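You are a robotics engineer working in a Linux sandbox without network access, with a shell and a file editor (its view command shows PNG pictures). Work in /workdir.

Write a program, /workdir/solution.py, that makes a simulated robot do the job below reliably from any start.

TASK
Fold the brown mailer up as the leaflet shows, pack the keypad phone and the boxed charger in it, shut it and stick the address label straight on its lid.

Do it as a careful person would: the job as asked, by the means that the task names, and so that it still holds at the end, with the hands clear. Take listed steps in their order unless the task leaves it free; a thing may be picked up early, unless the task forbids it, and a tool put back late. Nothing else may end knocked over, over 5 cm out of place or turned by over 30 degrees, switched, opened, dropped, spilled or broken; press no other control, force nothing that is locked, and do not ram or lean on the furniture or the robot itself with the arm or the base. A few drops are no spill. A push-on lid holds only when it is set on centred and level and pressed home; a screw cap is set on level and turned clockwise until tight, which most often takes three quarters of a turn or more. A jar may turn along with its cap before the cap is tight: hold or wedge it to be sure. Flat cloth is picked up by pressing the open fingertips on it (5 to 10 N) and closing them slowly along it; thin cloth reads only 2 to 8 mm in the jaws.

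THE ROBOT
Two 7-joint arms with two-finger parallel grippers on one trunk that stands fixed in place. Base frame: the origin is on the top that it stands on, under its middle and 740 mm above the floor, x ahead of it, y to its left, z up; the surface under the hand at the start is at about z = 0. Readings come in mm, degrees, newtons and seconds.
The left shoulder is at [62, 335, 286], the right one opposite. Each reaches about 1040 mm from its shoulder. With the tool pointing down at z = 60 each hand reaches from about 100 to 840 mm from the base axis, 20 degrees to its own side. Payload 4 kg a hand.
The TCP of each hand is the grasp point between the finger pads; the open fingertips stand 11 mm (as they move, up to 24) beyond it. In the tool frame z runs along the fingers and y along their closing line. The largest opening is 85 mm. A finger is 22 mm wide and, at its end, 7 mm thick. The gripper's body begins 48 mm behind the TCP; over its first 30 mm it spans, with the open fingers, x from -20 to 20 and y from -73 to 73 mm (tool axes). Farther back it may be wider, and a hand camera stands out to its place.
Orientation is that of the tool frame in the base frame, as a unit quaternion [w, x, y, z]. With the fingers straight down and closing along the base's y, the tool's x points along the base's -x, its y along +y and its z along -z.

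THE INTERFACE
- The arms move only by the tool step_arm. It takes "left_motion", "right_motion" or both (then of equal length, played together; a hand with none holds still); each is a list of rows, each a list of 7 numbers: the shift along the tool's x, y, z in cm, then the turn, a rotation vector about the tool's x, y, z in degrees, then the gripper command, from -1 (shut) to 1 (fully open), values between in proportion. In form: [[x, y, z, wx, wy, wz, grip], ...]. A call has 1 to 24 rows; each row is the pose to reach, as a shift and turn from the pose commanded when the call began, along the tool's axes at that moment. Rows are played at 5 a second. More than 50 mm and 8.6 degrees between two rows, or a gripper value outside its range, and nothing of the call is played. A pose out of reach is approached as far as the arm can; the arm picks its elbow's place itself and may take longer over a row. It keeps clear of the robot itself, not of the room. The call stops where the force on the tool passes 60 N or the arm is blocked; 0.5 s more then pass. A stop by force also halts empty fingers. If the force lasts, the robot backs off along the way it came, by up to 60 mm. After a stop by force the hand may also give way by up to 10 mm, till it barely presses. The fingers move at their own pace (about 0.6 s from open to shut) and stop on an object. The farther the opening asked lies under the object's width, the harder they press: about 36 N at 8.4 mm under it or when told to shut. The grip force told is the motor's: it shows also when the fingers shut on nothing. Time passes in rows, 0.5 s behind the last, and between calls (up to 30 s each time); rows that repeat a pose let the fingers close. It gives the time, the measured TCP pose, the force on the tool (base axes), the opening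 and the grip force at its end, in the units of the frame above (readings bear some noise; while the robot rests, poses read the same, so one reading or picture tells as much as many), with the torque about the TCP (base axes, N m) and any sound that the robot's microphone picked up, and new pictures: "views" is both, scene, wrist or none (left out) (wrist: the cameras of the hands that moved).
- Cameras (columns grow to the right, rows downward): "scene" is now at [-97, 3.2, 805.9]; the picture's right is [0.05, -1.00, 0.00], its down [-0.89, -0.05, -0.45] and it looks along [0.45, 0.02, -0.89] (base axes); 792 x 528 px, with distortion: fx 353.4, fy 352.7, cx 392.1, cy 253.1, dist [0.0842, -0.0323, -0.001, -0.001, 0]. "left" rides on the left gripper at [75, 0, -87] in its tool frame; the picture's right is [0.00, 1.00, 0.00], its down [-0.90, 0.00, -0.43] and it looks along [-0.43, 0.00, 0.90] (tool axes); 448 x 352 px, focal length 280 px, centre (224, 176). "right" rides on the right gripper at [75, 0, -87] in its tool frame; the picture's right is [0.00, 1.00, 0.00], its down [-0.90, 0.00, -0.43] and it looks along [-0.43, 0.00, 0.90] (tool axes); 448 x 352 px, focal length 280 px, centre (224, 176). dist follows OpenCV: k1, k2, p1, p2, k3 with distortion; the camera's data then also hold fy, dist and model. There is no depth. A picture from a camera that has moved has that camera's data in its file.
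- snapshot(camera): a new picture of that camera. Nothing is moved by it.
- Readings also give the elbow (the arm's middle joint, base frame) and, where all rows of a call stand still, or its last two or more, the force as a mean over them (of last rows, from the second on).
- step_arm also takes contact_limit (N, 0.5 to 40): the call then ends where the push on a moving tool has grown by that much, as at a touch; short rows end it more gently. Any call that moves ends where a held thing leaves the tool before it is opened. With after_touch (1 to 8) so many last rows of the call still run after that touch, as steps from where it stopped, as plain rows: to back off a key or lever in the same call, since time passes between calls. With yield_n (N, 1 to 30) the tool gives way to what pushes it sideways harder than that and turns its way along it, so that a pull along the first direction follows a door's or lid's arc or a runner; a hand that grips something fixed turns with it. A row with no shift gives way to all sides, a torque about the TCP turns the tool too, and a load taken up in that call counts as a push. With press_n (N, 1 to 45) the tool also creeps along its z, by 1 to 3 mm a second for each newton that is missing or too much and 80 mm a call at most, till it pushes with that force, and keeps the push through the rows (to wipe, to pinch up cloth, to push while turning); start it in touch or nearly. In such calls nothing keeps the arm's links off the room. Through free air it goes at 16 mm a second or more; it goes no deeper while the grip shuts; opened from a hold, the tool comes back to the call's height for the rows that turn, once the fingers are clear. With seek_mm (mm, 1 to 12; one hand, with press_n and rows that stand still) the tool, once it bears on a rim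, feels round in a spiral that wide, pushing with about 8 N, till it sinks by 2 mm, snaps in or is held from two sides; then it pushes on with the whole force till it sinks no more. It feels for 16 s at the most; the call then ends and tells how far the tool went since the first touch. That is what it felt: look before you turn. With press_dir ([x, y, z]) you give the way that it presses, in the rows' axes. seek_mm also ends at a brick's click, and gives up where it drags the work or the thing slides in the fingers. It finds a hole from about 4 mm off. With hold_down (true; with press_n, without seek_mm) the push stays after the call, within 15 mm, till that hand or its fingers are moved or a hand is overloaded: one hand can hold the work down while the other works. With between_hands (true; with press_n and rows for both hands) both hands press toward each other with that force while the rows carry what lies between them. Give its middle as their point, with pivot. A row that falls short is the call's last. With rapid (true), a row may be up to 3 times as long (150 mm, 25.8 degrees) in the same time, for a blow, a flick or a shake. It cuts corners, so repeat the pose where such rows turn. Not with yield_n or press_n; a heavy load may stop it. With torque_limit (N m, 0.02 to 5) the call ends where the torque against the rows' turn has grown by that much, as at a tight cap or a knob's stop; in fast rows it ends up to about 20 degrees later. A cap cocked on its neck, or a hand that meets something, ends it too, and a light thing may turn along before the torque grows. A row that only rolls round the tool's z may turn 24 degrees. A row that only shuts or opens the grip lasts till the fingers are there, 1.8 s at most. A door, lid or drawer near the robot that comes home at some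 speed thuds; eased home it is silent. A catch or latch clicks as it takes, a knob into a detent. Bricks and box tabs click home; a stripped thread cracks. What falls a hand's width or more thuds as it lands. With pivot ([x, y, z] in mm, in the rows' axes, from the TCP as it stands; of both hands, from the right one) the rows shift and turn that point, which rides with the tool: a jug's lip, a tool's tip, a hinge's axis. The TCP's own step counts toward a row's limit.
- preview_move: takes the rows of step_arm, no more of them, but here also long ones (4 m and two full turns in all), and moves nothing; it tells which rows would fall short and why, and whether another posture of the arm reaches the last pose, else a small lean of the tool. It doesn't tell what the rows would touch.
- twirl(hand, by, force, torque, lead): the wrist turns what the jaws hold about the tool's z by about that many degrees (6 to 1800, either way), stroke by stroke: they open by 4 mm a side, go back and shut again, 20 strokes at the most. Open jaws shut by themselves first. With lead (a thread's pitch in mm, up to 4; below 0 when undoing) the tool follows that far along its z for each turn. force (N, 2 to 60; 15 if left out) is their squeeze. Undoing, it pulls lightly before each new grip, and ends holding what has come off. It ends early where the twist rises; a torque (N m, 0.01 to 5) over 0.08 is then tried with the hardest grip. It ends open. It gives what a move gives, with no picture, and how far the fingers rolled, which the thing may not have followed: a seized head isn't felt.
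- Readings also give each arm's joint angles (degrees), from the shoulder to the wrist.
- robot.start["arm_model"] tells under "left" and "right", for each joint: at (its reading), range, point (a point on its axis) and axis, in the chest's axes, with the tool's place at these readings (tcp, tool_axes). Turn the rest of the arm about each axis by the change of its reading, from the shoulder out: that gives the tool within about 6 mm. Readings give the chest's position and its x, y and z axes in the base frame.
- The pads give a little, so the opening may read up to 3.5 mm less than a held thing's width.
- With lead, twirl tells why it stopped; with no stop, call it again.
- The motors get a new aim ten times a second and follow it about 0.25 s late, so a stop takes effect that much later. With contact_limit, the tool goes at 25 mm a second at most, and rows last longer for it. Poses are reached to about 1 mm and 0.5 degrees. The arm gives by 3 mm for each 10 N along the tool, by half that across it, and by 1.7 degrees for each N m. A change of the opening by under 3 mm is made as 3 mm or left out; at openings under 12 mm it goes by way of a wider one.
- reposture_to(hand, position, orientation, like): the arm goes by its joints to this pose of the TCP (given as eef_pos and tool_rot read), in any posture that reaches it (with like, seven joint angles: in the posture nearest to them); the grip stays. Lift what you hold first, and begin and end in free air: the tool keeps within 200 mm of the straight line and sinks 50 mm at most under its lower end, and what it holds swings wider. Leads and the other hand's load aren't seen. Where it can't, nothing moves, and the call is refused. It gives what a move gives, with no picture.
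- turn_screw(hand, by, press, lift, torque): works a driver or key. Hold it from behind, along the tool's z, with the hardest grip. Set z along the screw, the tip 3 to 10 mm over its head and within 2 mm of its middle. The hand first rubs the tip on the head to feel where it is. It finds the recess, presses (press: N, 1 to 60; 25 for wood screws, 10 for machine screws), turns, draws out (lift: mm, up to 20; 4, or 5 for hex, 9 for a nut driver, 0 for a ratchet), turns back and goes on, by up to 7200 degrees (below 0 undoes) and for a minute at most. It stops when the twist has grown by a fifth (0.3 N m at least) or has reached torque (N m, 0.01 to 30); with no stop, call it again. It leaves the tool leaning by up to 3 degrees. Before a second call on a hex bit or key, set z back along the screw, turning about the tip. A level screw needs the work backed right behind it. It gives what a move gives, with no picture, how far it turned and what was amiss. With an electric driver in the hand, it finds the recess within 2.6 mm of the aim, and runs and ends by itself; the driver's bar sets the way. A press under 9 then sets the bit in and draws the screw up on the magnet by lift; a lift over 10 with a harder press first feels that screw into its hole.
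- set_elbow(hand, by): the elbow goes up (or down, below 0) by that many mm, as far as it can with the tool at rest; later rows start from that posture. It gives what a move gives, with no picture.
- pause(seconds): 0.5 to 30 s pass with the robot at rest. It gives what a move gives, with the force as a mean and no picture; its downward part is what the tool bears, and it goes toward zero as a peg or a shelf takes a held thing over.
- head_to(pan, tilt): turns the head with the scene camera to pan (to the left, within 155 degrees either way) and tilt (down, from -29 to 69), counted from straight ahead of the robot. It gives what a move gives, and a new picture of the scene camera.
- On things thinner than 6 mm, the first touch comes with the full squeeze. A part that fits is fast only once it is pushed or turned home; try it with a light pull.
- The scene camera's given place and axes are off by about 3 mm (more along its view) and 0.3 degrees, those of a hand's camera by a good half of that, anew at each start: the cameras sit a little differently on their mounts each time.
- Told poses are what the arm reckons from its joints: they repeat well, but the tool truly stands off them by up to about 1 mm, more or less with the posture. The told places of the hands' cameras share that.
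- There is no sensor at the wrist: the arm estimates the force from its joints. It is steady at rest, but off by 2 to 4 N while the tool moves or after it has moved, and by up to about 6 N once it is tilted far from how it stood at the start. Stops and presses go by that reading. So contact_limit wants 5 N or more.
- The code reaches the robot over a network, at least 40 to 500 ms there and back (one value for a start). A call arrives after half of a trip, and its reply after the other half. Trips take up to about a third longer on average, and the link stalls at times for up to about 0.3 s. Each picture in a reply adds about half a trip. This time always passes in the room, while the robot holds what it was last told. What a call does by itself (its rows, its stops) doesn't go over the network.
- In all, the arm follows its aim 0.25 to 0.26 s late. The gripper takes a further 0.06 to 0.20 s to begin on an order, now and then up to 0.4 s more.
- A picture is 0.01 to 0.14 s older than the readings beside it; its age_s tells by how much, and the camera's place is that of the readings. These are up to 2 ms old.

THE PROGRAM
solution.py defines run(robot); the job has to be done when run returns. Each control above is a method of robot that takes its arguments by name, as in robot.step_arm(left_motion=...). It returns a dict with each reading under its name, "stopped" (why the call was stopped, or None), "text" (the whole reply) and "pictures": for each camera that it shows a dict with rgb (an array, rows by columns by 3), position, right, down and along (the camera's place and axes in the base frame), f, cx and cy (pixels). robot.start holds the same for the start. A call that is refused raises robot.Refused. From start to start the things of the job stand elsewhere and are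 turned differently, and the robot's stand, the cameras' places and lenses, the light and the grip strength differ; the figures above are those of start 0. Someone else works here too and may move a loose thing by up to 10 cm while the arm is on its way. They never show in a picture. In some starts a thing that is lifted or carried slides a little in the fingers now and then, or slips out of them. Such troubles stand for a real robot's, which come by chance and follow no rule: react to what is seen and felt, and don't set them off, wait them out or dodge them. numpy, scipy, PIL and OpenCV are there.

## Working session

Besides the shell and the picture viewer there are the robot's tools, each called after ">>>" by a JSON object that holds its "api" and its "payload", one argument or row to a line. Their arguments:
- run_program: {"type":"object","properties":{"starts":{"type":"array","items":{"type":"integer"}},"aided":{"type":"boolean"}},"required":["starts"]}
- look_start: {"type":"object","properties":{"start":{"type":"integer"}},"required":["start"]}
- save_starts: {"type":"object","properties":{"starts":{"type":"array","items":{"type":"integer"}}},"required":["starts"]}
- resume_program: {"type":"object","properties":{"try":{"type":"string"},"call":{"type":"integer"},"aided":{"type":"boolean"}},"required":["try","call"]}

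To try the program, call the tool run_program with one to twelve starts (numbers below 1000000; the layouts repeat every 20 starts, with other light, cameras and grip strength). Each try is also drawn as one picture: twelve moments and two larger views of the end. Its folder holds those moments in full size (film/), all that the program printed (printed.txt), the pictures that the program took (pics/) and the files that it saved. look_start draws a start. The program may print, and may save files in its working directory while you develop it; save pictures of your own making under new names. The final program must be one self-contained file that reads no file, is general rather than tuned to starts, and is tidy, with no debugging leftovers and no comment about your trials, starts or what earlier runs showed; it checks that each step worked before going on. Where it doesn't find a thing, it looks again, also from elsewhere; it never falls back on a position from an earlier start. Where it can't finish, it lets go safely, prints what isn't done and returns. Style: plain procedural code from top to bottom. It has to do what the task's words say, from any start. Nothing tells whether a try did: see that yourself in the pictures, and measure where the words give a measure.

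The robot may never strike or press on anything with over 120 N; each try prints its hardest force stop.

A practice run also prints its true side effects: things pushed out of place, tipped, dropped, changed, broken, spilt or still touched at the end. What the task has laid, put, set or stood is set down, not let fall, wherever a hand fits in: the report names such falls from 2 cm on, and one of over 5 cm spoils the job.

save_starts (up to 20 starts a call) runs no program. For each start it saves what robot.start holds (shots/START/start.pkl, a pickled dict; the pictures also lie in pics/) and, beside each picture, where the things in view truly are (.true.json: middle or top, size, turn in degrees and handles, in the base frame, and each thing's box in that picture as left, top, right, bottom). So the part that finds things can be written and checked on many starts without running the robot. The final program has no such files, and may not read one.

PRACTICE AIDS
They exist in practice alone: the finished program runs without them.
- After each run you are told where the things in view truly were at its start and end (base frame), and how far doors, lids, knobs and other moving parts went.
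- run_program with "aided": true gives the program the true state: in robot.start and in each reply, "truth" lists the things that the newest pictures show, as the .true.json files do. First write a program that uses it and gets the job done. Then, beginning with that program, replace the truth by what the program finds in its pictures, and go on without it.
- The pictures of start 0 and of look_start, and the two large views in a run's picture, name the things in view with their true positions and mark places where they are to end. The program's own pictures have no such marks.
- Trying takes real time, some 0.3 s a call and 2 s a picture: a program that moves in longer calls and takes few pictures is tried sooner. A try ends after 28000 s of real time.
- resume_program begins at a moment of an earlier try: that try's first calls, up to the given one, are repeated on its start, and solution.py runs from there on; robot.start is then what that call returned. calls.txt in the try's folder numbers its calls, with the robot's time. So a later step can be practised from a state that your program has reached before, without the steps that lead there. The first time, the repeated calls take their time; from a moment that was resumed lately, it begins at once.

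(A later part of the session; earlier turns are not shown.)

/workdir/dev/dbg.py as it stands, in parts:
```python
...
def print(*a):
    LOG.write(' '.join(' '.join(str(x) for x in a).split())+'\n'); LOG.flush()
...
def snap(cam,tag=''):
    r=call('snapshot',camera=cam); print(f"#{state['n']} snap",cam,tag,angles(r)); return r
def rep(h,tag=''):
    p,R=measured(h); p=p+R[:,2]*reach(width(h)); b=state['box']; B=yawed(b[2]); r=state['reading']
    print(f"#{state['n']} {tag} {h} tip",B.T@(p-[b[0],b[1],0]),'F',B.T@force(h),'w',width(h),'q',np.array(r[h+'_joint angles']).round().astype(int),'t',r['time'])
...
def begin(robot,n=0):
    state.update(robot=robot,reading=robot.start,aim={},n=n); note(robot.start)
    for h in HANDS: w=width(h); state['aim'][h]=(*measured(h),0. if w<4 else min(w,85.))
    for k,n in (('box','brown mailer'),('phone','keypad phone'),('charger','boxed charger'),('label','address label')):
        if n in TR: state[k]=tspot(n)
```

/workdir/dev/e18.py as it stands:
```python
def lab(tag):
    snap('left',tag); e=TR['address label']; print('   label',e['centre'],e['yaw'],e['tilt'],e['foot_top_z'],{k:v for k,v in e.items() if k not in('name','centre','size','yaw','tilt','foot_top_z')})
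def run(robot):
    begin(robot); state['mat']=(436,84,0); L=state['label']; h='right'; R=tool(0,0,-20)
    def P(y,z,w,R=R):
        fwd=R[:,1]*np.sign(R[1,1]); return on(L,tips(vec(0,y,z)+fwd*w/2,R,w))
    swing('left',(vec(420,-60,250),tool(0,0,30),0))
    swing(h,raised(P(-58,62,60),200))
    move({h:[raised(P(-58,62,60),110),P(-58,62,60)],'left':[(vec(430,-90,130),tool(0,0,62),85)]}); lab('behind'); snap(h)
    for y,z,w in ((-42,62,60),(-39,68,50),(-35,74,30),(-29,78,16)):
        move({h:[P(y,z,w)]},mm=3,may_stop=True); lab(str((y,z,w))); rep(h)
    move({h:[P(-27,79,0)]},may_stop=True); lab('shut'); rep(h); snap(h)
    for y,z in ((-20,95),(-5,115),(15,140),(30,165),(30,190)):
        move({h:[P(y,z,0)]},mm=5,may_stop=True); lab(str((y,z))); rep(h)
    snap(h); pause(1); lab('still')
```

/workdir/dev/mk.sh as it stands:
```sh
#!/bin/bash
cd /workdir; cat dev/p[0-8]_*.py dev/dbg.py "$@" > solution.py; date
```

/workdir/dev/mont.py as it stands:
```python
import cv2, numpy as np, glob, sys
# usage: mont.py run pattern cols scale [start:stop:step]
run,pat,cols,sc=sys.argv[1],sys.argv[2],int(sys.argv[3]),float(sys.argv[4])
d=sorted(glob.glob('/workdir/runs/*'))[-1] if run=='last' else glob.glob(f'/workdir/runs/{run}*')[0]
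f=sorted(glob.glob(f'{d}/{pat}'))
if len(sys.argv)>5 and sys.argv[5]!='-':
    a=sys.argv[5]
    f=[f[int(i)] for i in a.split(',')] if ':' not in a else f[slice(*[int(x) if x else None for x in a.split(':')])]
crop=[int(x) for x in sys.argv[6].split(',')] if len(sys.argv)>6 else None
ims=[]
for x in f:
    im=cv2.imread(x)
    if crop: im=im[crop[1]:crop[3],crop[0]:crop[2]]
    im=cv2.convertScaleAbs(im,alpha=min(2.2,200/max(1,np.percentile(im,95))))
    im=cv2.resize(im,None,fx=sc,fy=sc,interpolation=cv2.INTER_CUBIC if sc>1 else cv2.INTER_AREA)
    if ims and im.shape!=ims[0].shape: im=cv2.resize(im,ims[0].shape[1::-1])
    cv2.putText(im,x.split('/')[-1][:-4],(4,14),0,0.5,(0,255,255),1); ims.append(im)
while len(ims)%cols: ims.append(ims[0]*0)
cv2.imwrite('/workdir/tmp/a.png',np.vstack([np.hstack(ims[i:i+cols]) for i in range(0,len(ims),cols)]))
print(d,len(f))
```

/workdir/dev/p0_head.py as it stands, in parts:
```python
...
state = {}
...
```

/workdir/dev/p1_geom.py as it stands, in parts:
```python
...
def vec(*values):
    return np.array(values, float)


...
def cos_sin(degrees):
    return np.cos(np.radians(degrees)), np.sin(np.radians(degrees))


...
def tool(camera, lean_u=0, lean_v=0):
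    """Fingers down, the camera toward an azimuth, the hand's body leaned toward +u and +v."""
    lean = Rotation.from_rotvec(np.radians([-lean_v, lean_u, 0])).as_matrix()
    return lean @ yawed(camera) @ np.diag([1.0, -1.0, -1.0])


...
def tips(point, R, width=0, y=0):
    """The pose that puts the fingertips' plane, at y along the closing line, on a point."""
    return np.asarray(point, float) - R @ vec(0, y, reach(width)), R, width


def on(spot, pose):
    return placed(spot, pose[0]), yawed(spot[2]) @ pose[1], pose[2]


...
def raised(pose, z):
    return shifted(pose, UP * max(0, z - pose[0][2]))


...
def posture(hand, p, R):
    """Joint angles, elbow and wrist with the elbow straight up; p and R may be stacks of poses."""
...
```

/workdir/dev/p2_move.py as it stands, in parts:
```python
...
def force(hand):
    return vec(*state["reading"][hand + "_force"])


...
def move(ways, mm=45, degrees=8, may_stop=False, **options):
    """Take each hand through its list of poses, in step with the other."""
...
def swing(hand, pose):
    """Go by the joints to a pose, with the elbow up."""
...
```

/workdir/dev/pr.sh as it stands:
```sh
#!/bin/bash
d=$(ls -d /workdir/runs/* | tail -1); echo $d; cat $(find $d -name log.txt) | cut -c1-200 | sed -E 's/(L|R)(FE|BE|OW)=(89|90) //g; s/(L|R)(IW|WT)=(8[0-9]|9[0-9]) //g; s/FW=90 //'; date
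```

>>> {"api": "run_program", "payload": {
  "starts": [1],
  "aided": true
}}

```text
start 1: the program crashed; ended at 0 s after 1 calls; force stops 0; side effects: none; picture: runs/037_start1/film.png
truly, at the start (base frame, mm): brown mailer middle [349.0, 45.0, 2.0], turned 157.0 degrees; keypad phone middle [338.0, 489.0, 8.0], turned 8.0 degrees; brown mailer inside top [347.0, 42.0, 3.0], turned 157.0 degrees; boxed charger middle [409.0, 345.0, 12.0], turned 83.0 degrees; address label middle [433.0, -237.0, 75.0], turned -90.0 degrees; brown mailer back wall middle [315.0, -33.0, 2.0], turned to -0.0 degrees (shut 90.0, open 0.0); brown mailer left back ear middle [425.0, -79.0, 2.0], turned to 0.0 degrees (shut 90.0, open 0.0); brown mailer left outer wall middle [469.0, -6.0, 2.0], turned to -0.0 degrees (shut 90.0, open 0.0); brown mailer front wall middle [382.0, 124.0, 2.0], turned to 0.0 degrees (shut 90.0, open 0.0); brown mailer left wall top middle [501.0, -19.0, 2.0], turned to 0.0 degrees (shut 90.0, open 0.0); brown mailer left front ear middle [491.0, 76.0, 2.0], turned to -0.0 degrees (shut 90.0, open 0.0); brown mailer lid middle [282.0, -111.0, 2.0], turned to -0.0 degrees (shut 90.0, open 0.0); brown mailer left lid wing middle [384.0, -154.0, 2.0], turned to 0.0 degrees (shut 90.0, open 0.0); brown mailer left inner wall middle [532.0, -33.0, 2.0], turned to 0.0 degrees (shut 90.0, open 0.0); brown mailer right back ear middle [207.0, 15.0, 2.0], turned to 0.0 degrees (shut 90.0, open 0.0); leaflet middle [641.0, 465.0, 133.0], turned -90.0 degrees
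truly, at the end (base frame, mm): brown mailer middle [349.0, 45.0, 2.0], turned 157.0 degrees; keypad phone middle [338.0, 489.0, 8.0], turned 8.0 degrees; brown mailer inside top [347.0, 42.0, 3.0], turned 157.0 degrees; boxed charger middle [409.0, 345.0, 12.0], turned 83.0 degrees; address label middle [433.0, -237.0, 75.0], turned -90.0 degrees; brown mailer back wall middle [315.0, -33.0, 2.0], turned to -0.0 degrees (shut 90.0, open 0.0); brown mailer left back ear middle [425.0, -79.0, 2.0], turned to 0.0 degrees (shut 90.0, open 0.0); brown mailer left outer wall middle [469.0, -6.0, 2.0], turned to -0.0 degrees (shut 90.0, open 0.0); brown mailer front wall middle [382.0, 124.0, 2.0], turned to 0.0 degrees (shut 90.0, open 0.0); brown mailer left wall top middle [501.0, -19.0, 2.0], turned to 0.0 degrees (shut 90.0, open 0.0); brown mailer left front ear middle [491.0, 76.0, 2.0], turned to -0.0 degrees (shut 90.0, open 0.0); brown mailer lid middle [282.0, -111.0, 2.0], turned to -0.0 degrees (shut 90.0, open 0.0); brown mailer left lid wing middle [384.0, -154.0, 2.0], turned to 0.0 degrees (shut 90.0, open 0.0); brown mailer left inner wall middle [532.0, -33.0, 2.0], turned to 0.0 degrees (shut 90.0, open 0.0); brown mailer right back ear middle [207.0, 15.0, 2.0], turned to 0.0 degrees (shut 90.0, open 0.0); leaflet middle [641.0, 465.0, 133.0], turned -90.0 degrees
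truly, parts that move: brown mailer back wall turns from 90 (shut) to 0 (open) degrees: -0 at the start, -0 to -0 on the way, -0 at the end; brown mailer left back ear turns from 90 (shut) to 0 (open) degrees: 0 at the start, 0 to 0 on the way, 0 at the end; brown mailer left outer wall turns from 90 (shut) to 0 (open) degrees: -0 at the start, -0 to -0 on the way, -0 at the end; brown mailer front wall turns from 90 (shut) to 0 (open) degrees: 0 at the start, 0 to 0 on the way, 0 at the end; brown mailer left wall top turns from 90 (shut) to 0 (open) degrees: 0 at the start, 0 to 0 on the way, 0 at the end; brown mailer left front ear turns from 90 (shut) to 0 (open) degrees: -0 at the start, -0 to -0 on the way, -0 at the end; brown mailer lid turns from 90 (shut) to 0 (open) degrees: -0 at the start, -0 to -0 on the way, -0 at the end; brown mailer left lid wing turns from 90 (shut) to 0 (open) degrees: 0 at the start, 0 to 0 on the way, 0 at the end
Traceback (most recent call last):
  File "solution.py", line 862, in run
    swing('left',(vec(420,-60,250),tool(0,0,30),0))
    ~~~~~^^^^^^^^^^^^^^^^^^^^^^^^^^^^^^^^^^^^^^^^^^
  File "solution.py", line 232, in swing
    reply = call("reposture_to", hand=hand, position=[float(v) for v in pose[0]], orientation=[w, x, y, z],
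  File "solution.py", line 826, in call
    r=_call(control,**k); state['n']=state.get('n',0)+1; note(r)
  File "solution.py", line 167, in call
    reply = getattr(state["robot"], control)(**arguments)
Refused: it found no way there; nothing moved
```

```bash
cd /workdir && dev/pr.sh;  python3 dev/mont.py last 'pics/*_left.png' 4 0.8 1:
```

```text
/workdir/runs/037_start1
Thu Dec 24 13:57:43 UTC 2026Traceback (most recent call last):
  File "/workdir/dev/mont.py", line 19, in <module>
    cv2.imwrite('/workdir/tmp/a.png',np.vstack([np.hstack(ims[i:i+cols]) for i in range(0,len(ims),cols)]))
                                     ~~~~~~~~~^^^^^^^^^^^^^^^^^^^^^^^^^^^^^^^^^^^^^^^^^^^^^^^^^^^^^^^^^^^^
    return _nx.concatenate(arrs, 0, dtype=dtype, casting=casting)
           ~~~~~~~~~~~~~~~^^^^^^^^^^^^^^^^^^^^^^^^^^^^^^^^^^^^^^^
ValueError: need at least one array to concatenate
```

View /workdir/tmp/a.png

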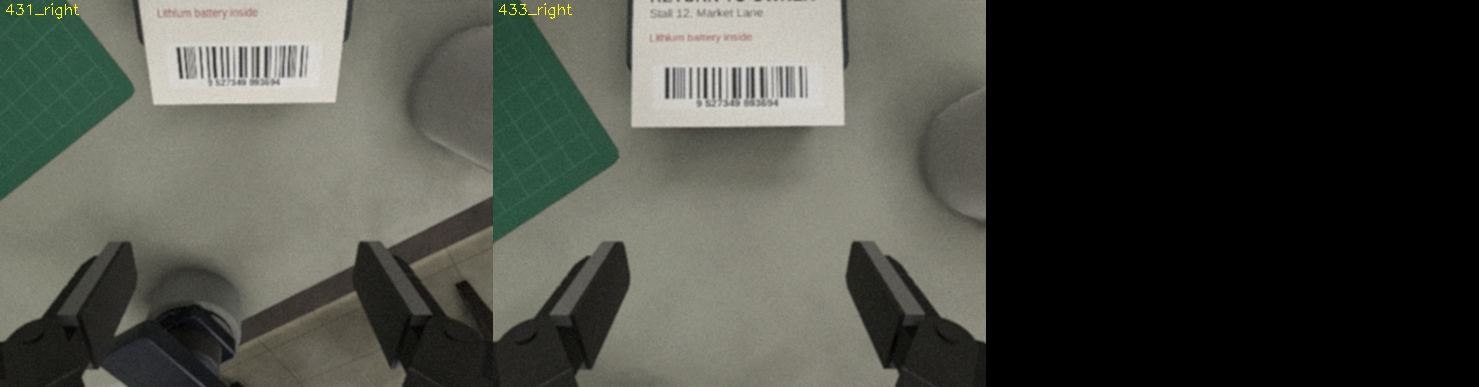

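```bash
cd /workdir && python3 - <<'E'
s=open('dev/e18.py').read()
s=s.replace("""    swing('left',(vec(420,-60,250),tool(0,0,30),0))
    swing(h,raised(P(-58,62,60),200))
""","""    swing(h,raised(P(-58,62,60),200))
    swing('left',(vec(420,20,250),tool(0,0,30),0))
""")
open('dev/e18.py','w').write(s)
E
dev/mk.sh dev/e18.py
```

```text
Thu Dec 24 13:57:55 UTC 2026
```

>>> {"api": "run_program", "payload": {
  "starts": [1],
  "aided": true
}}

```text
start 1: the program ran to its end; ended at 43 s after 29 calls; force stops 0; side effects: post label feed tipped; post label is still touched; picture: runs/038_start1/film.png
truly, at the start (base frame, mm): brown mailer middle [349.0, 45.0, 2.0], turned 157.0 degrees; keypad phone middle [338.0, 489.0, 8.0], turned 8.0 degrees; brown mailer inside top [347.0, 42.0, 3.0], turned 157.0 degrees; boxed charger middle [409.0, 345.0, 12.0], turned 83.0 degrees; address label middle [433.0, -237.0, 75.0], turned -90.0 degrees; brown mailer back wall middle [315.0, -33.0, 2.0], turned to -0.0 degrees (shut 90.0, open 0.0); brown mailer left back ear middle [425.0, -79.0, 2.0], turned to 0.0 degrees (shut 90.0, open 0.0); brown mailer left outer wall middle [469.0, -6.0, 2.0], turned to -0.0 degrees (shut 90.0, open 0.0); brown mailer front wall middle [382.0, 124.0, 2.0], turned to 0.0 degrees (shut 90.0, open 0.0); brown mailer left wall top middle [501.0, -19.0, 2.0], turned to 0.0 degrees (shut 90.0, open 0.0); brown mailer left front ear middle [491.0, 76.0, 2.0], turned to -0.0 degrees (shut 90.0, open 0.0); brown mailer lid middle [282.0, -111.0, 2.0], turned to -0.0 degrees (shut 90.0, open 0.0); brown mailer left lid wing middle [384.0, -154.0, 2.0], turned to 0.0 degrees (shut 90.0, open 0.0); brown mailer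 left inner wall middle [532.0, -33.0, 2.0], turned to 0.0 degrees (shut 90.0, open 0.0); brown mailer right back ear middle [207.0, 15.0, 2.0], turned to 0.0 degrees (shut 90.0, open 0.0); leaflet middle [641.0, 465.0, 133.0], turned -90.0 degrees
truly, at the end (base frame, mm): brown mailer middle [349.0, 45.0, 2.0], turned 157.0 degrees; keypad phone middle [338.0, 489.0, 8.0], turned 8.0 degrees; brown mailer inside top [347.0, 42.0, 3.0], turned 157.0 degrees; boxed charger middle [409.0, 345.0, 12.0], turned 83.0 degrees; address label middle [474.0, -238.0, 169.0], turned -90.0 degrees; label feeder middle [464.0, -237.0, 115.0], turned -90.0 degrees; brown mailer left back ear middle [425.0, -79.0, 2.0], turned to 0.0 degrees (shut 90.0, open 0.0); brown mailer left lid wing middle [384.0, -154.0, 2.0], turned to 0.0 degrees (shut 90.0, open 0.0); brown mailer left outer wall middle [469.0, -6.0, 2.0], turned to -0.0 degrees (shut 90.0, open 0.0); brown mailer left inner wall middle [532.0, -33.0, 2.0], turned to 0.0 degrees (shut 90.0, open 0.0); brown mailer back wall middle [315.0, -33.0, 2.0], turned to -0.0 degrees (shut 90.0, open 0.0); brown mailer lid middle [282.0, -111.0, 2.0], turned to -0.0 degrees (shut 90.0, open 0.0); brown mailer left front ear middle [491.0, 76.0, 2.0], turned to -0.0 degrees (shut 90.0, open 0.0); brown mailer tuck flap middle [251.0, -184.0, 2.0], turned to -0.0 degrees (shut 90.0, open 0.0); brown mailer front wall middle [382.0, 124.0, 2.0], turned to 0.0 degrees (shut 90.0, open 0.0); brown mailer right back ear middle [207.0, 15.0, 2.0], turned to 0.0 degrees (shut 90.0, open 0.0)
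truly, parts that move: brown mailer back wall turns from 90 (shut) to 0 (open) degrees: -0 at the start, -0 to -0 on the way, -0 at the end; brown mailer left back ear turns from 90 (shut) to 0 (open) degrees: 0 at the start, 0 to 0 on the way, 0 at the end; brown mailer left outer wall turns from 90 (shut) to 0 (open) degrees: -0 at the start, -0 to -0 on the way, -0 at the end; brown mailer front wall turns from 90 (shut) to 0 (open) degrees: 0 at the start, 0 to 0 on the way, 0 at the end; brown mailer left wall top turns from 90 (shut) to 0 (open) degrees: 0 at the start, 0 to 0 on the way, 0 at the end; brown mailer left front ear turns from 90 (shut) to 0 (open) degrees: -0 at the start, -0 to -0 on the way, -0 at the end; brown mailer lid turns from 90 (shut) to 0 (open) degrees: -0 at the start, -0 to -0 on the way, -0 at the end; brown mailer left lid wing turns from 90 (shut) to 0 (open) degrees: 0 at the start, 0 to 0 on the way, 0 at the end
```

```bash
cd /workdir && dev/pr.sh;  python3 dev/mont.py last 'pics/*_left.png' 4 0.8 1:
```

```text
/workdir/runs/038_start1
#1 swing right t 13.6
#2 swing left t 21.9
#4 snap left behind | [349.0, 45.0, 2.0] 157.0 t0
label [433.0, -237.0, 75.0] -90.0 0 [74.0, 76.0] {}
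#5 snap right | [349.0, 45.0, 2.0] 157.0 t0
#7 snap left (-42, 62, 60) | [349.0, 45.0, 2.0] 157.0 t0
label [433.0, -237.0, 75.0] -90.0 0 [74.0, 76.0] {}
#7 right tip [-175.1 232.4 72.1] F [0.9 1.2 1.6] w 59.8 q [ 33 22 16 139 24 1 -133] t 25.9
#9 snap left (-39, 68, 50) | [349.0, 45.0, 2.0] 157.0 t0
label [433.0, -237.0, 79.0] -90.0 0 [74.0, 83.0] {}
#9 right tip [-172.1 232.8 76.8] F [0.7 1.2 0.3] w 50.4 q [ 33 21 15 138 24 3 -133] t 27.1
#11 snap left (-35, 74, 30) | [349.0, 45.0, 2.0] 157.0 t0
label [433.0, -237.0, 83.0] -90.0 0 [74.0, 92.0] {}
#11 right tip [-168.6 234.8 78.9] F [ 1.5 -0.1 -0.7] w 30.1 q [ 34 19 16 139 24 4 -133] t 28.4
#13 snap left (-29, 78, 16) | [349.0, 45.0, 2.0] 157.0 t0
label [433.0, -237.0, 86.0] -90.0 0 [74.0, 97.0] {}
#13 right tip [-166.8 236. 81.2] F [2.3 1.1 2.4] w 16.4 q [ 34 18 16 139 24 4 -133] t 29.7
#15 snap left shut | [349.0, 45.0, 2.0] 157.0 t0
label [432.0, -237.0, 89.0] -90.0 0 [74.0, 104.0] {}
#15 right tip [-169.4 234.5 84.9] F [-8. 0.3 8.5] w 0.3 q [ 36 18 18 140 24 3 -133] t 31.1
#16 snap right | [349.0, 45.0, 2.0] 157.0 t0
#18 snap left (-20, 95) | [349.0, 45.0, 2.0] 157.0 t0
label [432.0, -238.0, 93.0] -90.0 2 [77.0, 109.0] {}
#18 right tip [-169.9 234.8 89.4] F [ -4.1 -1.9 -15. ] w 0.3 q [ 31 17 13 138 22 7 -131] t 32.6
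#20 snap left (-5, 115) | [349.0, 45.0, 2.0] 157.0 t0
label [445.0, -238.0, 108.0] -90.0 15 [85.0, 131.0] {}
#20 right tip [-182. 229.9 111.5] F [ -2.4 0.4 -15.5] w 0.3 q [ 26 14 8 134 19 14 -126] t 34.2
#22 snap left (15, 140) | [349.0, 45.0, 2.0] 157.0 t0
label [462.0, -238.0, 123.0] -89.0 36 [90.0, 156.0] {}
#22 right tip [-200.1 222.2 136.2] F [ -2.5 -0.6 -17.4] w 0.3 q [ 22 13 4 128 15 21 -121] t 36.3
#24 snap left (30, 165) | [349.0, 45.0, 2.0] 157.0 t0
label [475.0, -238.0, 144.0] -90.0 51 [105.0, 183.0] {}
#24 right tip [-215. 215.6 163.3] F [ -1.8 0.5 -22.7] w 0.3 q [ 20 11 3 123 11 27 -116] t 38.3
#26 snap left (30, 190) | [349.0, 45.0, 2.0] 157.0 t0
label [476.0, -238.0, 171.0] -90.0 51 [132.0, 210.0] {}
#26 right tip [-215.1 215.4 190. ] F [ -0.6 0.4 -21.9] w 0.3 q [ 20 8 2 121 10 33 -114] t 40.7
#27 snap right | [349.0, 45.0, 2.0] 157.0 t0
#29 snap left still | [349.0, 45.0, 2.0] 157.0 t0
label [473.0, -238.0, 169.0] -90.0 56 [128.0, 209.0] {}
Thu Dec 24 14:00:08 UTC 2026
/workdir/runs/038_start1 12
```

View /workdir/tmp/a.png

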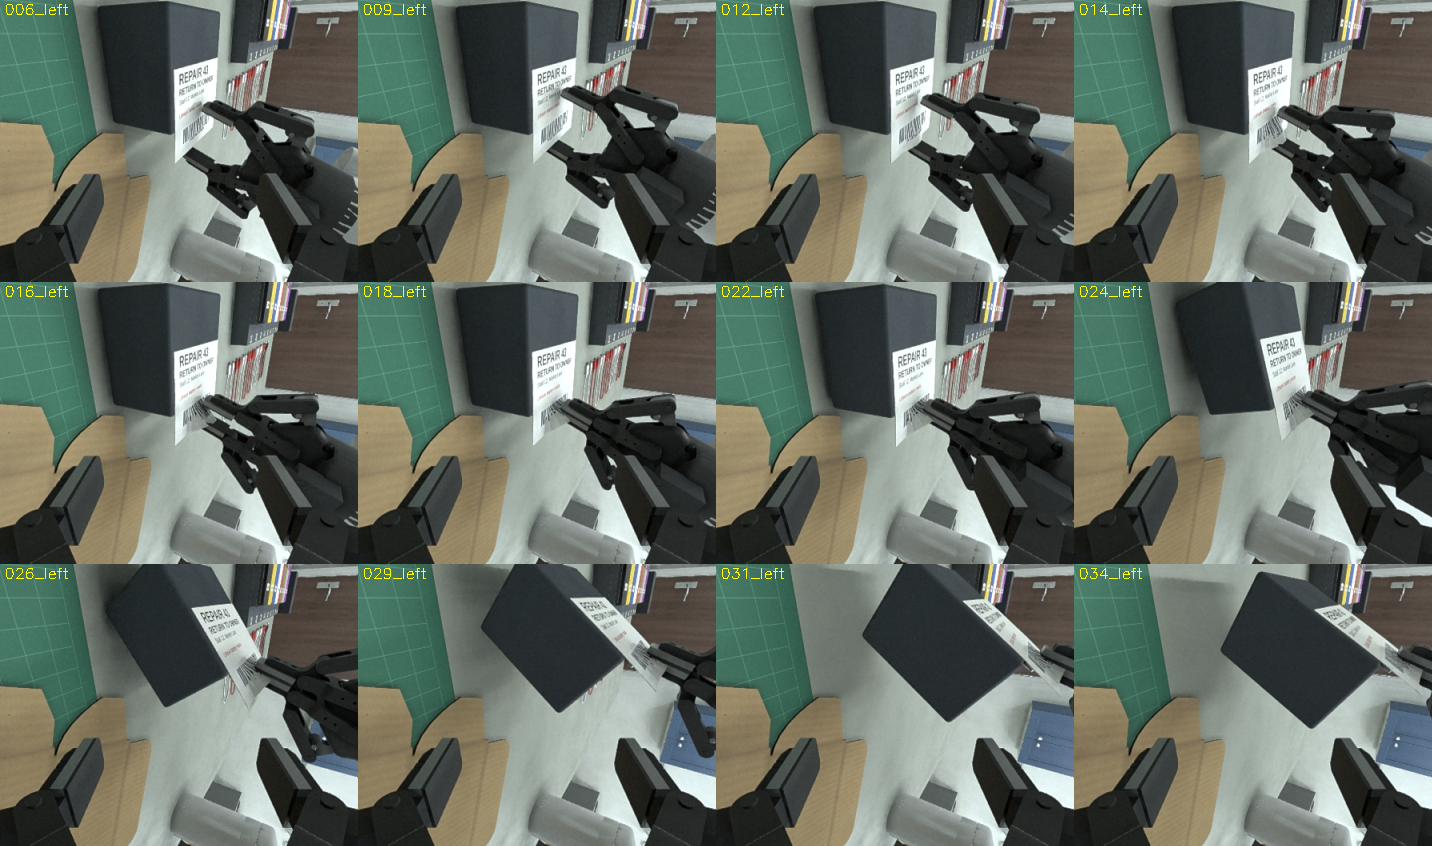

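```bash
cd /workdir && python3 dev/mont.py last 'pics/*_left.png' 3 2.6 4,5,6,7,8,9 180,30,380,220 && cp tmp/a.png tmp/b.png && python3 dev/mont.py last 'pics/*_right.png' 3 1.15 1: && python3 -c "
import cv2,numpy as np
a=cv2.imread('tmp/a.png');b=cv2.imread('tmp/b.png');a=cv2.resize(a,(b.shape[1],int(a.shape[0]*b.shape[1]/a.shape[1])));cv2.imwrite('tmp/a.png',np.vstack([b,a]))"
```

```text
/workdir/runs/038_start1 6
/workdir/runs/038_start1 3
```

View /workdir/tmp/a.png

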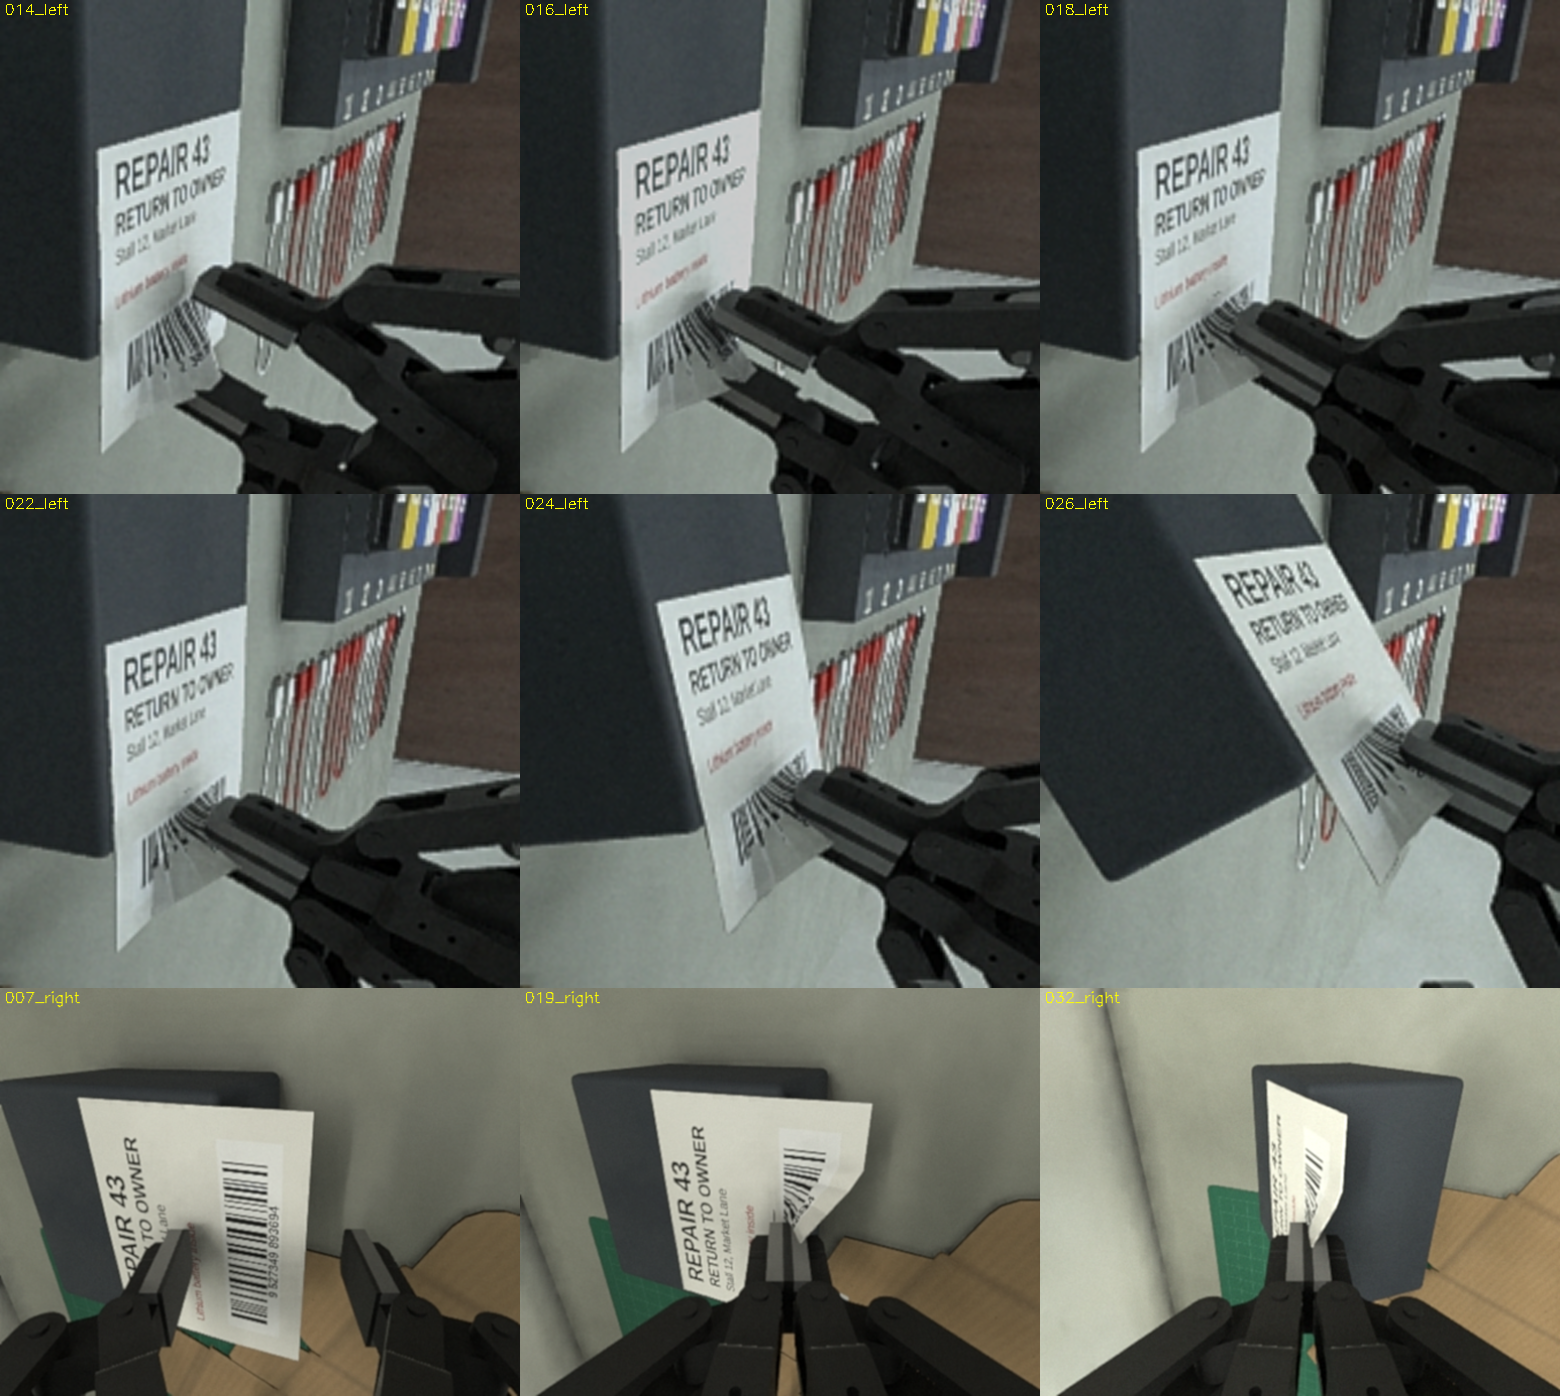

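```bash
cd /workdir && cat > dev/e19.py <<'E'
def lab(tag):
    snap('left',tag); e=TR['address label']; f=TR.get('label feeder',{}); print('   label',e['centre'],e['yaw'],e['tilt'],e['foot_top_z'],'feeder',f.get('centre'),f.get('tilt'))
def run(robot):
    begin(robot,13); state['mat']=(436,84,0); L=(433,-237,-90); state['box']=L; h='right'; R=tool(0,0,-20)
    def P(y,z,w,R=R):
        fwd=R[:,1]*np.sign(R[1,1]); return on(L,tips(vec(0,y,z)+fwd*w/2,R,w))
    move({h:[P(-24,81,13)]},may_stop=True)
    move({h:[P(-18.5,82,0)]},may_stop=True); lab('shut'); rep(h)
    for k in range(1,9):
        move({h:[P(-18.5-3*k,82,0)]},mm=3,may_stop=True); lab(str(k)); rep(h)
        if np.linalg.norm(force(h))>25: break
    snap(h)
E
dev/mk.sh dev/e19.py
```

```text
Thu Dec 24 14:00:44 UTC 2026
```

>>> {"api": "resume_program", "payload": {
  "try": "038_start1",
  "call": 13,
  "aided": true
}}

```text
start 1: the program ran to its end; ended at 39 s after 20 calls; force stops 0; side effects: post label is still touched; picture: runs/039_start1/film.png
truly, at the start (base frame, mm): brown mailer middle [349.0, 45.0, 2.0], turned 157.0 degrees; keypad phone middle [338.0, 489.0, 8.0], turned 8.0 degrees; brown mailer inside top [347.0, 42.0, 3.0], turned 157.0 degrees; boxed charger middle [409.0, 345.0, 12.0], turned 83.0 degrees; address label middle [433.0, -237.0, 75.0], turned -90.0 degrees; brown mailer back wall middle [315.0, -33.0, 2.0], turned to -0.0 degrees (shut 90.0, open 0.0); brown mailer left back ear middle [425.0, -79.0, 2.0], turned to 0.0 degrees (shut 90.0, open 0.0); brown mailer left outer wall middle [469.0, -6.0, 2.0], turned to -0.0 degrees (shut 90.0, open 0.0); brown mailer front wall middle [382.0, 124.0, 2.0], turned to 0.0 degrees (shut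 90.0, open 0.0); brown mailer left wall top middle [501.0, -19.0, 2.0], turned to 0.0 degrees (shut 90.0, open 0.0); brown mailer left front ear middle [491.0, 76.0, 2.0], turned to -0.0 degrees (shut 90.0, open 0.0); brown mailer lid middle [282.0, -111.0, 2.0], turned to -0.0 degrees (shut 90.0, open 0.0); brown mailer left lid wing middle [384.0, -154.0, 2.0], turned to 0.0 degrees (shut 90.0, open 0.0); brown mailer left inner wall middle [532.0, -33.0, 2.0], turned to 0.0 degrees (shut 90.0, open 0.0); brown mailer right back ear middle [207.0, 15.0, 2.0], turned to 0.0 degrees (shut 90.0, open 0.0); leaflet middle [641.0, 465.0, 133.0], turned -90.0 degrees
truly, at the end (base frame, mm): brown mailer middle [348.0, 46.0, 2.0], turned 156.0 degrees; keypad phone middle [338.0, 489.0, 8.0], turned 8.0 degrees; brown mailer inside top [346.0, 43.0, 3.0], turned 156.0 degrees; boxed charger middle [409.0, 345.0, 12.0], turned 83.0 degrees; address label middle [417.0, -237.0, 89.0], turned -90.0 degrees; label feeder middle [454.0, -237.0, 38.0], turned -90.0 degrees; brown mailer left back ear middle [423.0, -79.0, 2.0], turned to 0.0 degrees (shut 90.0, open 0.0); brown mailer left lid wing middle [380.0, -153.0, 2.0], turned to -0.0 degrees (shut 90.0, open 0.0); brown mailer left outer wall middle [467.0, -6.0, 2.0], turned to 0.0 degrees (shut 90.0, open 0.0); brown mailer left inner wall middle [530.0, -34.0, 2.0], turned to -0.0 degrees (shut 90.0, open 0.0); brown mailer back wall middle [313.0, -32.0, 2.0], turned to -0.0 degrees (shut 90.0, open 0.0); brown mailer tuck flap middle [247.0, -182.0, 2.0], turned to 0.0 degrees (shut 90.0, open 0.0); brown mailer lid middle [279.0, -109.0, 2.0], turned to 0.0 degrees (shut 90.0, open 0.0); brown mailer left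 front ear middle [490.0, 75.0, 2.0], turned to 0.0 degrees (shut 90.0, open 0.0); brown mailer front wall middle [382.0, 124.0, 2.0], turned to 0.0 degrees (shut 90.0, open 0.0); brown mailer right back ear middle [205.0, 17.0, 2.0], turned to 0.0 degrees (shut 90.0, open 0.0)
truly, parts that move: brown mailer back wall turns from 90 (shut) to 0 (open) degrees: -0 at the start, -0 to -0 on the way, -0 at the end; brown mailer left back ear turns from 90 (shut) to 0 (open) degrees: 0 at the start, 0 to 0 on the way, 0 at the end; brown mailer left outer wall turns from 90 (shut) to 0 (open) degrees: -0 at the start, -0 to -0 on the way, 0 at the end; brown mailer front wall turns from 90 (shut) to 0 (open) degrees: 0 at the start, 0 to 0 on the way, 0 at the end; brown mailer left wall top turns from 90 (shut) to 0 (open) degrees: 0 at the start, 0 to 0 on the way, -0 at the end; brown mailer left front ear turns from 90 (shut) to 0 (open) degrees: -0 at the start, -0 to -0 on the way, 0 at the end; brown mailer lid turns from 90 (shut) to 0 (open) degrees: -0 at the start, -0 to -0 on the way, 0 at the end; brown mailer left lid wing turns from 90 (shut) to 0 (open) degrees: 0 at the start, 0 to 0 on the way, -0 at the end
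```

```bash
cd /workdir && dev/pr.sh | grep -v snap
```

```text
/workdir/runs/039_start1
label [433.0, -237.0, 89.0] -90.0 0 [74.0, 105.0] feeder [470.0, -237.0, 38.0] 0
#16 right tip [ -0.5 -17.7 81.9] F [-1.3 -2.1 1.1] w 0.3 q [ 32 19 14 138 23 5 -132] t 32.3
label [433.0, -237.0, 89.0] -90.0 0 [74.0, 105.0] feeder [470.0, -237.0, 38.0] 0
#18 right tip [ -0.6 -17.7 81.8] F [-2.9 0.4 1. ] w 0.3 q [ 33 19 15 139 23 4 -132] t 33.2
label [433.0, -237.0, 89.0] -90.0 0 [74.0, 104.0] feeder [470.0, -237.0, 38.0] 0
#20 right tip [ -0.6 -17.8 81.8] F [0.4 6.3 0.4] w 0.3 q [ 35 19 17 139 24 4 -133] t 34.0
label [432.0, -237.0, 89.0] -89.0 0 [74.0, 104.0] feeder [469.0, -237.0, 38.0] 0
#22 right tip [ -0.5 -19. 81.7] F [ 0.3 12.7 0.7] w 0.3 q [ 35 19 17 140 24 3 -133] t 34.8
label [429.0, -237.0, 89.0] -90.0 0 [74.0, 104.0] feeder [466.0, -237.0, 38.0] 0
#24 right tip [ -0.8 -21.9 81.9] F [ 0.1 14.1 1. ] w 0.3 q [ 37 19 19 140 24 2 -133] t 35.7
label [423.0, -237.0, 89.0] -90.0 0 [74.0, 105.0] feeder [460.0, -237.0, 38.0] 0
#26 right tip [ -0.5 -27.8 82. ] F [0.1 8.9 1. ] w 0.3 q [ 37 18 19 141 23 3 -133] t 36.5
label [423.0, -237.0, 89.0] -90.0 0 [74.0, 104.0] feeder [460.0, -237.0, 38.0] 0
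#28 right tip [ -0.5 -28. 82. ] F [-1.1 9.6 1.1] w 0.3 q [ 38 18 20 141 24 2 -134] t 37.4
label [420.0, -237.0, 89.0] -90.0 0 [74.0, 104.0] feeder [457.0, -237.0, 38.0] 0
#30 right tip [ -0.6 -31.1 82.2] F [ 0.3 11.1 1.9] w 0.3 q [ 39 18 21 142 24 2 -134] t 38.2
label [417.0, -237.0, 89.0] -90.0 0 [74.0, 104.0] feeder [454.0, -237.0, 38.0] 0
#32 right tip [ -0.8 -33.4 82.1] F [ 0.5 11.6 2.9] w 0.3 q [ 40 18 21 142 23 2 -134] t 39.0
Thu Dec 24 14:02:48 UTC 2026
```

```bash
cd /workdir && cat > dev/e20.py <<'E'
def lab(tag):
    snap('right',tag); e=TR['address label']; f=TR.get('label feeder',{}); print('   label',e['centre'],e['yaw'],e['tilt'],e['foot_top_z'],'feeder',f.get('centre'),f.get('tilt'))
def run(robot):
    begin(robot); state['mat']=(436,84,0); L=state['label']; state['box']=L; h='left'
    az,inc=225,10; c,s=cos_sin(az)
    R=min((tool(az+k,(90-inc)*c,(90-inc)*s) for k in (90,-90)),key=lambda R:abs(posture(h,*on(L,tips([0,-32,75],R))[:2])[0][6]))
    P=lambda x,y,z,w: on(L,tips([x,y,z],R,w))
    print(posture(h,*P(0,-32,75,0)[:2])[0])
    swing('right',(vec(430,-400,170),tool(0,0,-45),0))
    swing(h,P(-40,-75,150,30))
    move({h:[P(-40,-75,75,30),P(0,-32,75,30)]},mm=20); lab('around'); rep(h); snap(h)
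    move({h:[P(0,-32,75,0)]},may_stop=True); lab('shut'); rep(h); print('CALL',state['n'])
    for k in range(1,9):
        move({h:[P(0,-32-3*k,75,0)]},mm=3,may_stop=True); lab(str(k)); rep(h)
        if np.linalg.norm(force(h))>11: break
    snap(h)
E
dev/mk.sh dev/e20.py
```

```text
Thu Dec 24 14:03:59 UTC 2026
```

>>> {"api": "run_program", "payload": {
  "starts": [1],
  "aided": true
}}

```text
start 1: the program ran to its end; ended at 17 s after 14 calls; force stops 0; side effects: post label is still touched; picture: runs/040_start1/film.png
truly, at the start (base frame, mm): brown mailer middle [349.0, 45.0, 2.0], turned 157.0 degrees; keypad phone middle [338.0, 489.0, 8.0], turned 8.0 degrees; brown mailer inside top [347.0, 42.0, 3.0], turned 157.0 degrees; boxed charger middle [409.0, 345.0, 12.0], turned 83.0 degrees; address label middle [433.0, -237.0, 75.0], turned -90.0 degrees; brown mailer back wall middle [315.0, -33.0, 2.0], turned to -0.0 degrees (shut 90.0, open 0.0); brown mailer left back ear middle [425.0, -79.0, 2.0], turned to 0.0 degrees (shut 90.0, open 0.0); brown mailer left outer wall middle [469.0, -6.0, 2.0], turned to -0.0 degrees (shut 90.0, open 0.0); brown mailer front wall middle [382.0, 124.0, 2.0], turned to 0.0 degrees (shut 90.0, open 0.0); brown mailer left wall top middle [501.0, -19.0, 2.0], turned to 0.0 degrees (shut 90.0, open 0.0); brown mailer left front ear middle [491.0, 76.0, 2.0], turned to -0.0 degrees (shut 90.0, open 0.0); brown mailer lid middle [282.0, -111.0, 2.0], turned to -0.0 degrees (shut 90.0, open 0.0); brown mailer left lid wing middle [384.0, -154.0, 2.0], turned to 0.0 degrees (shut 90.0, open 0.0); brown mailer left inner wall middle [532.0, -33.0, 2.0], turned to 0.0 degrees (shut 90.0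, open 0.0); brown mailer right back ear middle [207.0, 15.0, 2.0], turned to 0.0 degrees (shut 90.0, open 0.0); leaflet middle [641.0, 465.0, 133.0], turned -90.0 degrees
truly, at the end (base frame, mm): brown mailer middle [349.0, 45.0, 2.0], turned 157.0 degrees; keypad phone middle [338.0, 489.0, 8.0], turned 8.0 degrees; brown mailer inside top [347.0, 42.0, 3.0], turned 157.0 degrees; boxed charger middle [409.0, 345.0, 12.0], turned 83.0 degrees; address label middle [433.0, -237.0, 77.0], turned -89.0 degrees; label feeder middle [470.0, -237.0, 38.0], turned -89.0 degrees; brown mailer left lid wing middle [384.0, -154.0, 2.0], turned to 0.0 degrees (shut 90.0, open 0.0); brown mailer tuck flap middle [251.0, -184.0, 2.0], turned to -0.0 degrees (shut 90.0, open 0.0); brown mailer lid middle [282.0, -111.0, 2.0], turned to -0.0 degrees (shut 90.0, open 0.0); brown mailer back wall middle [315.0, -33.0, 2.0], turned to -0.0 degrees (shut 90.0, open 0.0); brown mailer left outer wall middle [469.0, -6.0, 2.0], turned to -0.0 degrees (shut 90.0, open 0.0); brown mailer left wall top middle [501.0, -19.0, 2.0], turned to 0.0 degrees (shut 90.0, open 0.0); brown mailer left inner wall middle [532.0, -33.0, 2.0], turned to 0.0 degrees (shut 90.0, open 0.0); wide plug middle [376.0, -602.0, 4.0], turned -90.0 degrees; brown mailer right lid wing middle [181.0, -67.0, 2.0], turned to 0.0 degrees (shut 90.0, open 0.0); loan phone middle [559.0, -638.0, 68.0], turned -90.0 degrees
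truly, parts that move: brown mailer back wall turns from 90 (shut) to 0 (open) degrees: -0 at the start, -0 to -0 on the way, -0 at the end; brown mailer left back ear turns from 90 (shut) to 0 (open) degrees: 0 at the start, 0 to 0 on the way, 0 at the end; brown mailer left outer wall turns from 90 (shut) to 0 (open) degrees: -0 at the start, -0 to -0 on the way, -0 at the end; brown mailer front wall turns from 90 (shut) to 0 (open) degrees: 0 at the start, 0 to 0 on the way, 0 at the end; brown mailer left wall top turns from 90 (shut) to 0 (open) degrees: 0 at the start, 0 to 0 on the way, 0 at the end; brown mailer left front ear turns from 90 (shut) to 0 (open) degrees: -0 at the start, -0 to -0 on the way, -0 at the end; brown mailer lid turns from 90 (shut) to 0 (open) degrees: -0 at the start, -0 to -0 on the way, -0 at the end; brown mailer left lid wing turns from 90 (shut) to 0 (open) degrees: 0 at the start, 0 to 0 on the way, 0 at the end
```

```bash
cd /workdir && dev/pr.sh | grep -v snap
```

```text
/workdir/runs/040_start1
[ 72. 67.9 0. 119.2 153.4 86.3 86.8]
#1 swing right t 4.6
#2 swing left t 11.4
label [433.0, -237.0, 75.0] -90.0 0 [74.0, 76.0] feeder [470.0, -237.0, 38.0] 0
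#4 left tip [ 0.1 -31.7 75.3] F [-0.4 -2.4 -2.4] w 29.7 q [ 75 68 4 119 153 84 84] t 13.4
label [433.0, -237.0, 77.0] -90.0 0 [74.0, 81.0] feeder [470.0, -237.0, 38.0] 0
#7 left tip [ 0.2 -31.1 76.3] F [-1.6 -0.6 -3.3] w 2.8 q [ 75 68 3 119 152 86 83] t 14.8
CALL 7
label [433.0, -237.0, 77.0] -90.0 0 [74.0, 81.0] feeder [470.0, -237.0, 38.0] 0
#9 left tip [ 0.1 -31.1 76.2] F [ 2.2 3.6 -3.9] w 2.8 q [ 75 68 3 119 152 86 83] t 15.6
label [433.0, -237.0, 77.0] -90.0 0 [74.0, 81.0] feeder [470.0, -237.0, 38.0] 0
#11 left tip [ 0.1 -31. 76.2] F [ 1.5 7.8 -4.3] w 2.8 q [ 75 68 3 119 152 86 83] t 16.4
label [433.0, -237.0, 77.0] -89.0 0 [74.0, 81.0] feeder [470.0, -237.0, 38.0] 0
#13 left tip [ 0.1 -31.2 76.3] F [ 5.1 12.4 -4.6] w 2.8 q [ 75 68 3 119 152 86 83] t 17.3
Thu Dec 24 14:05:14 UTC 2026
```

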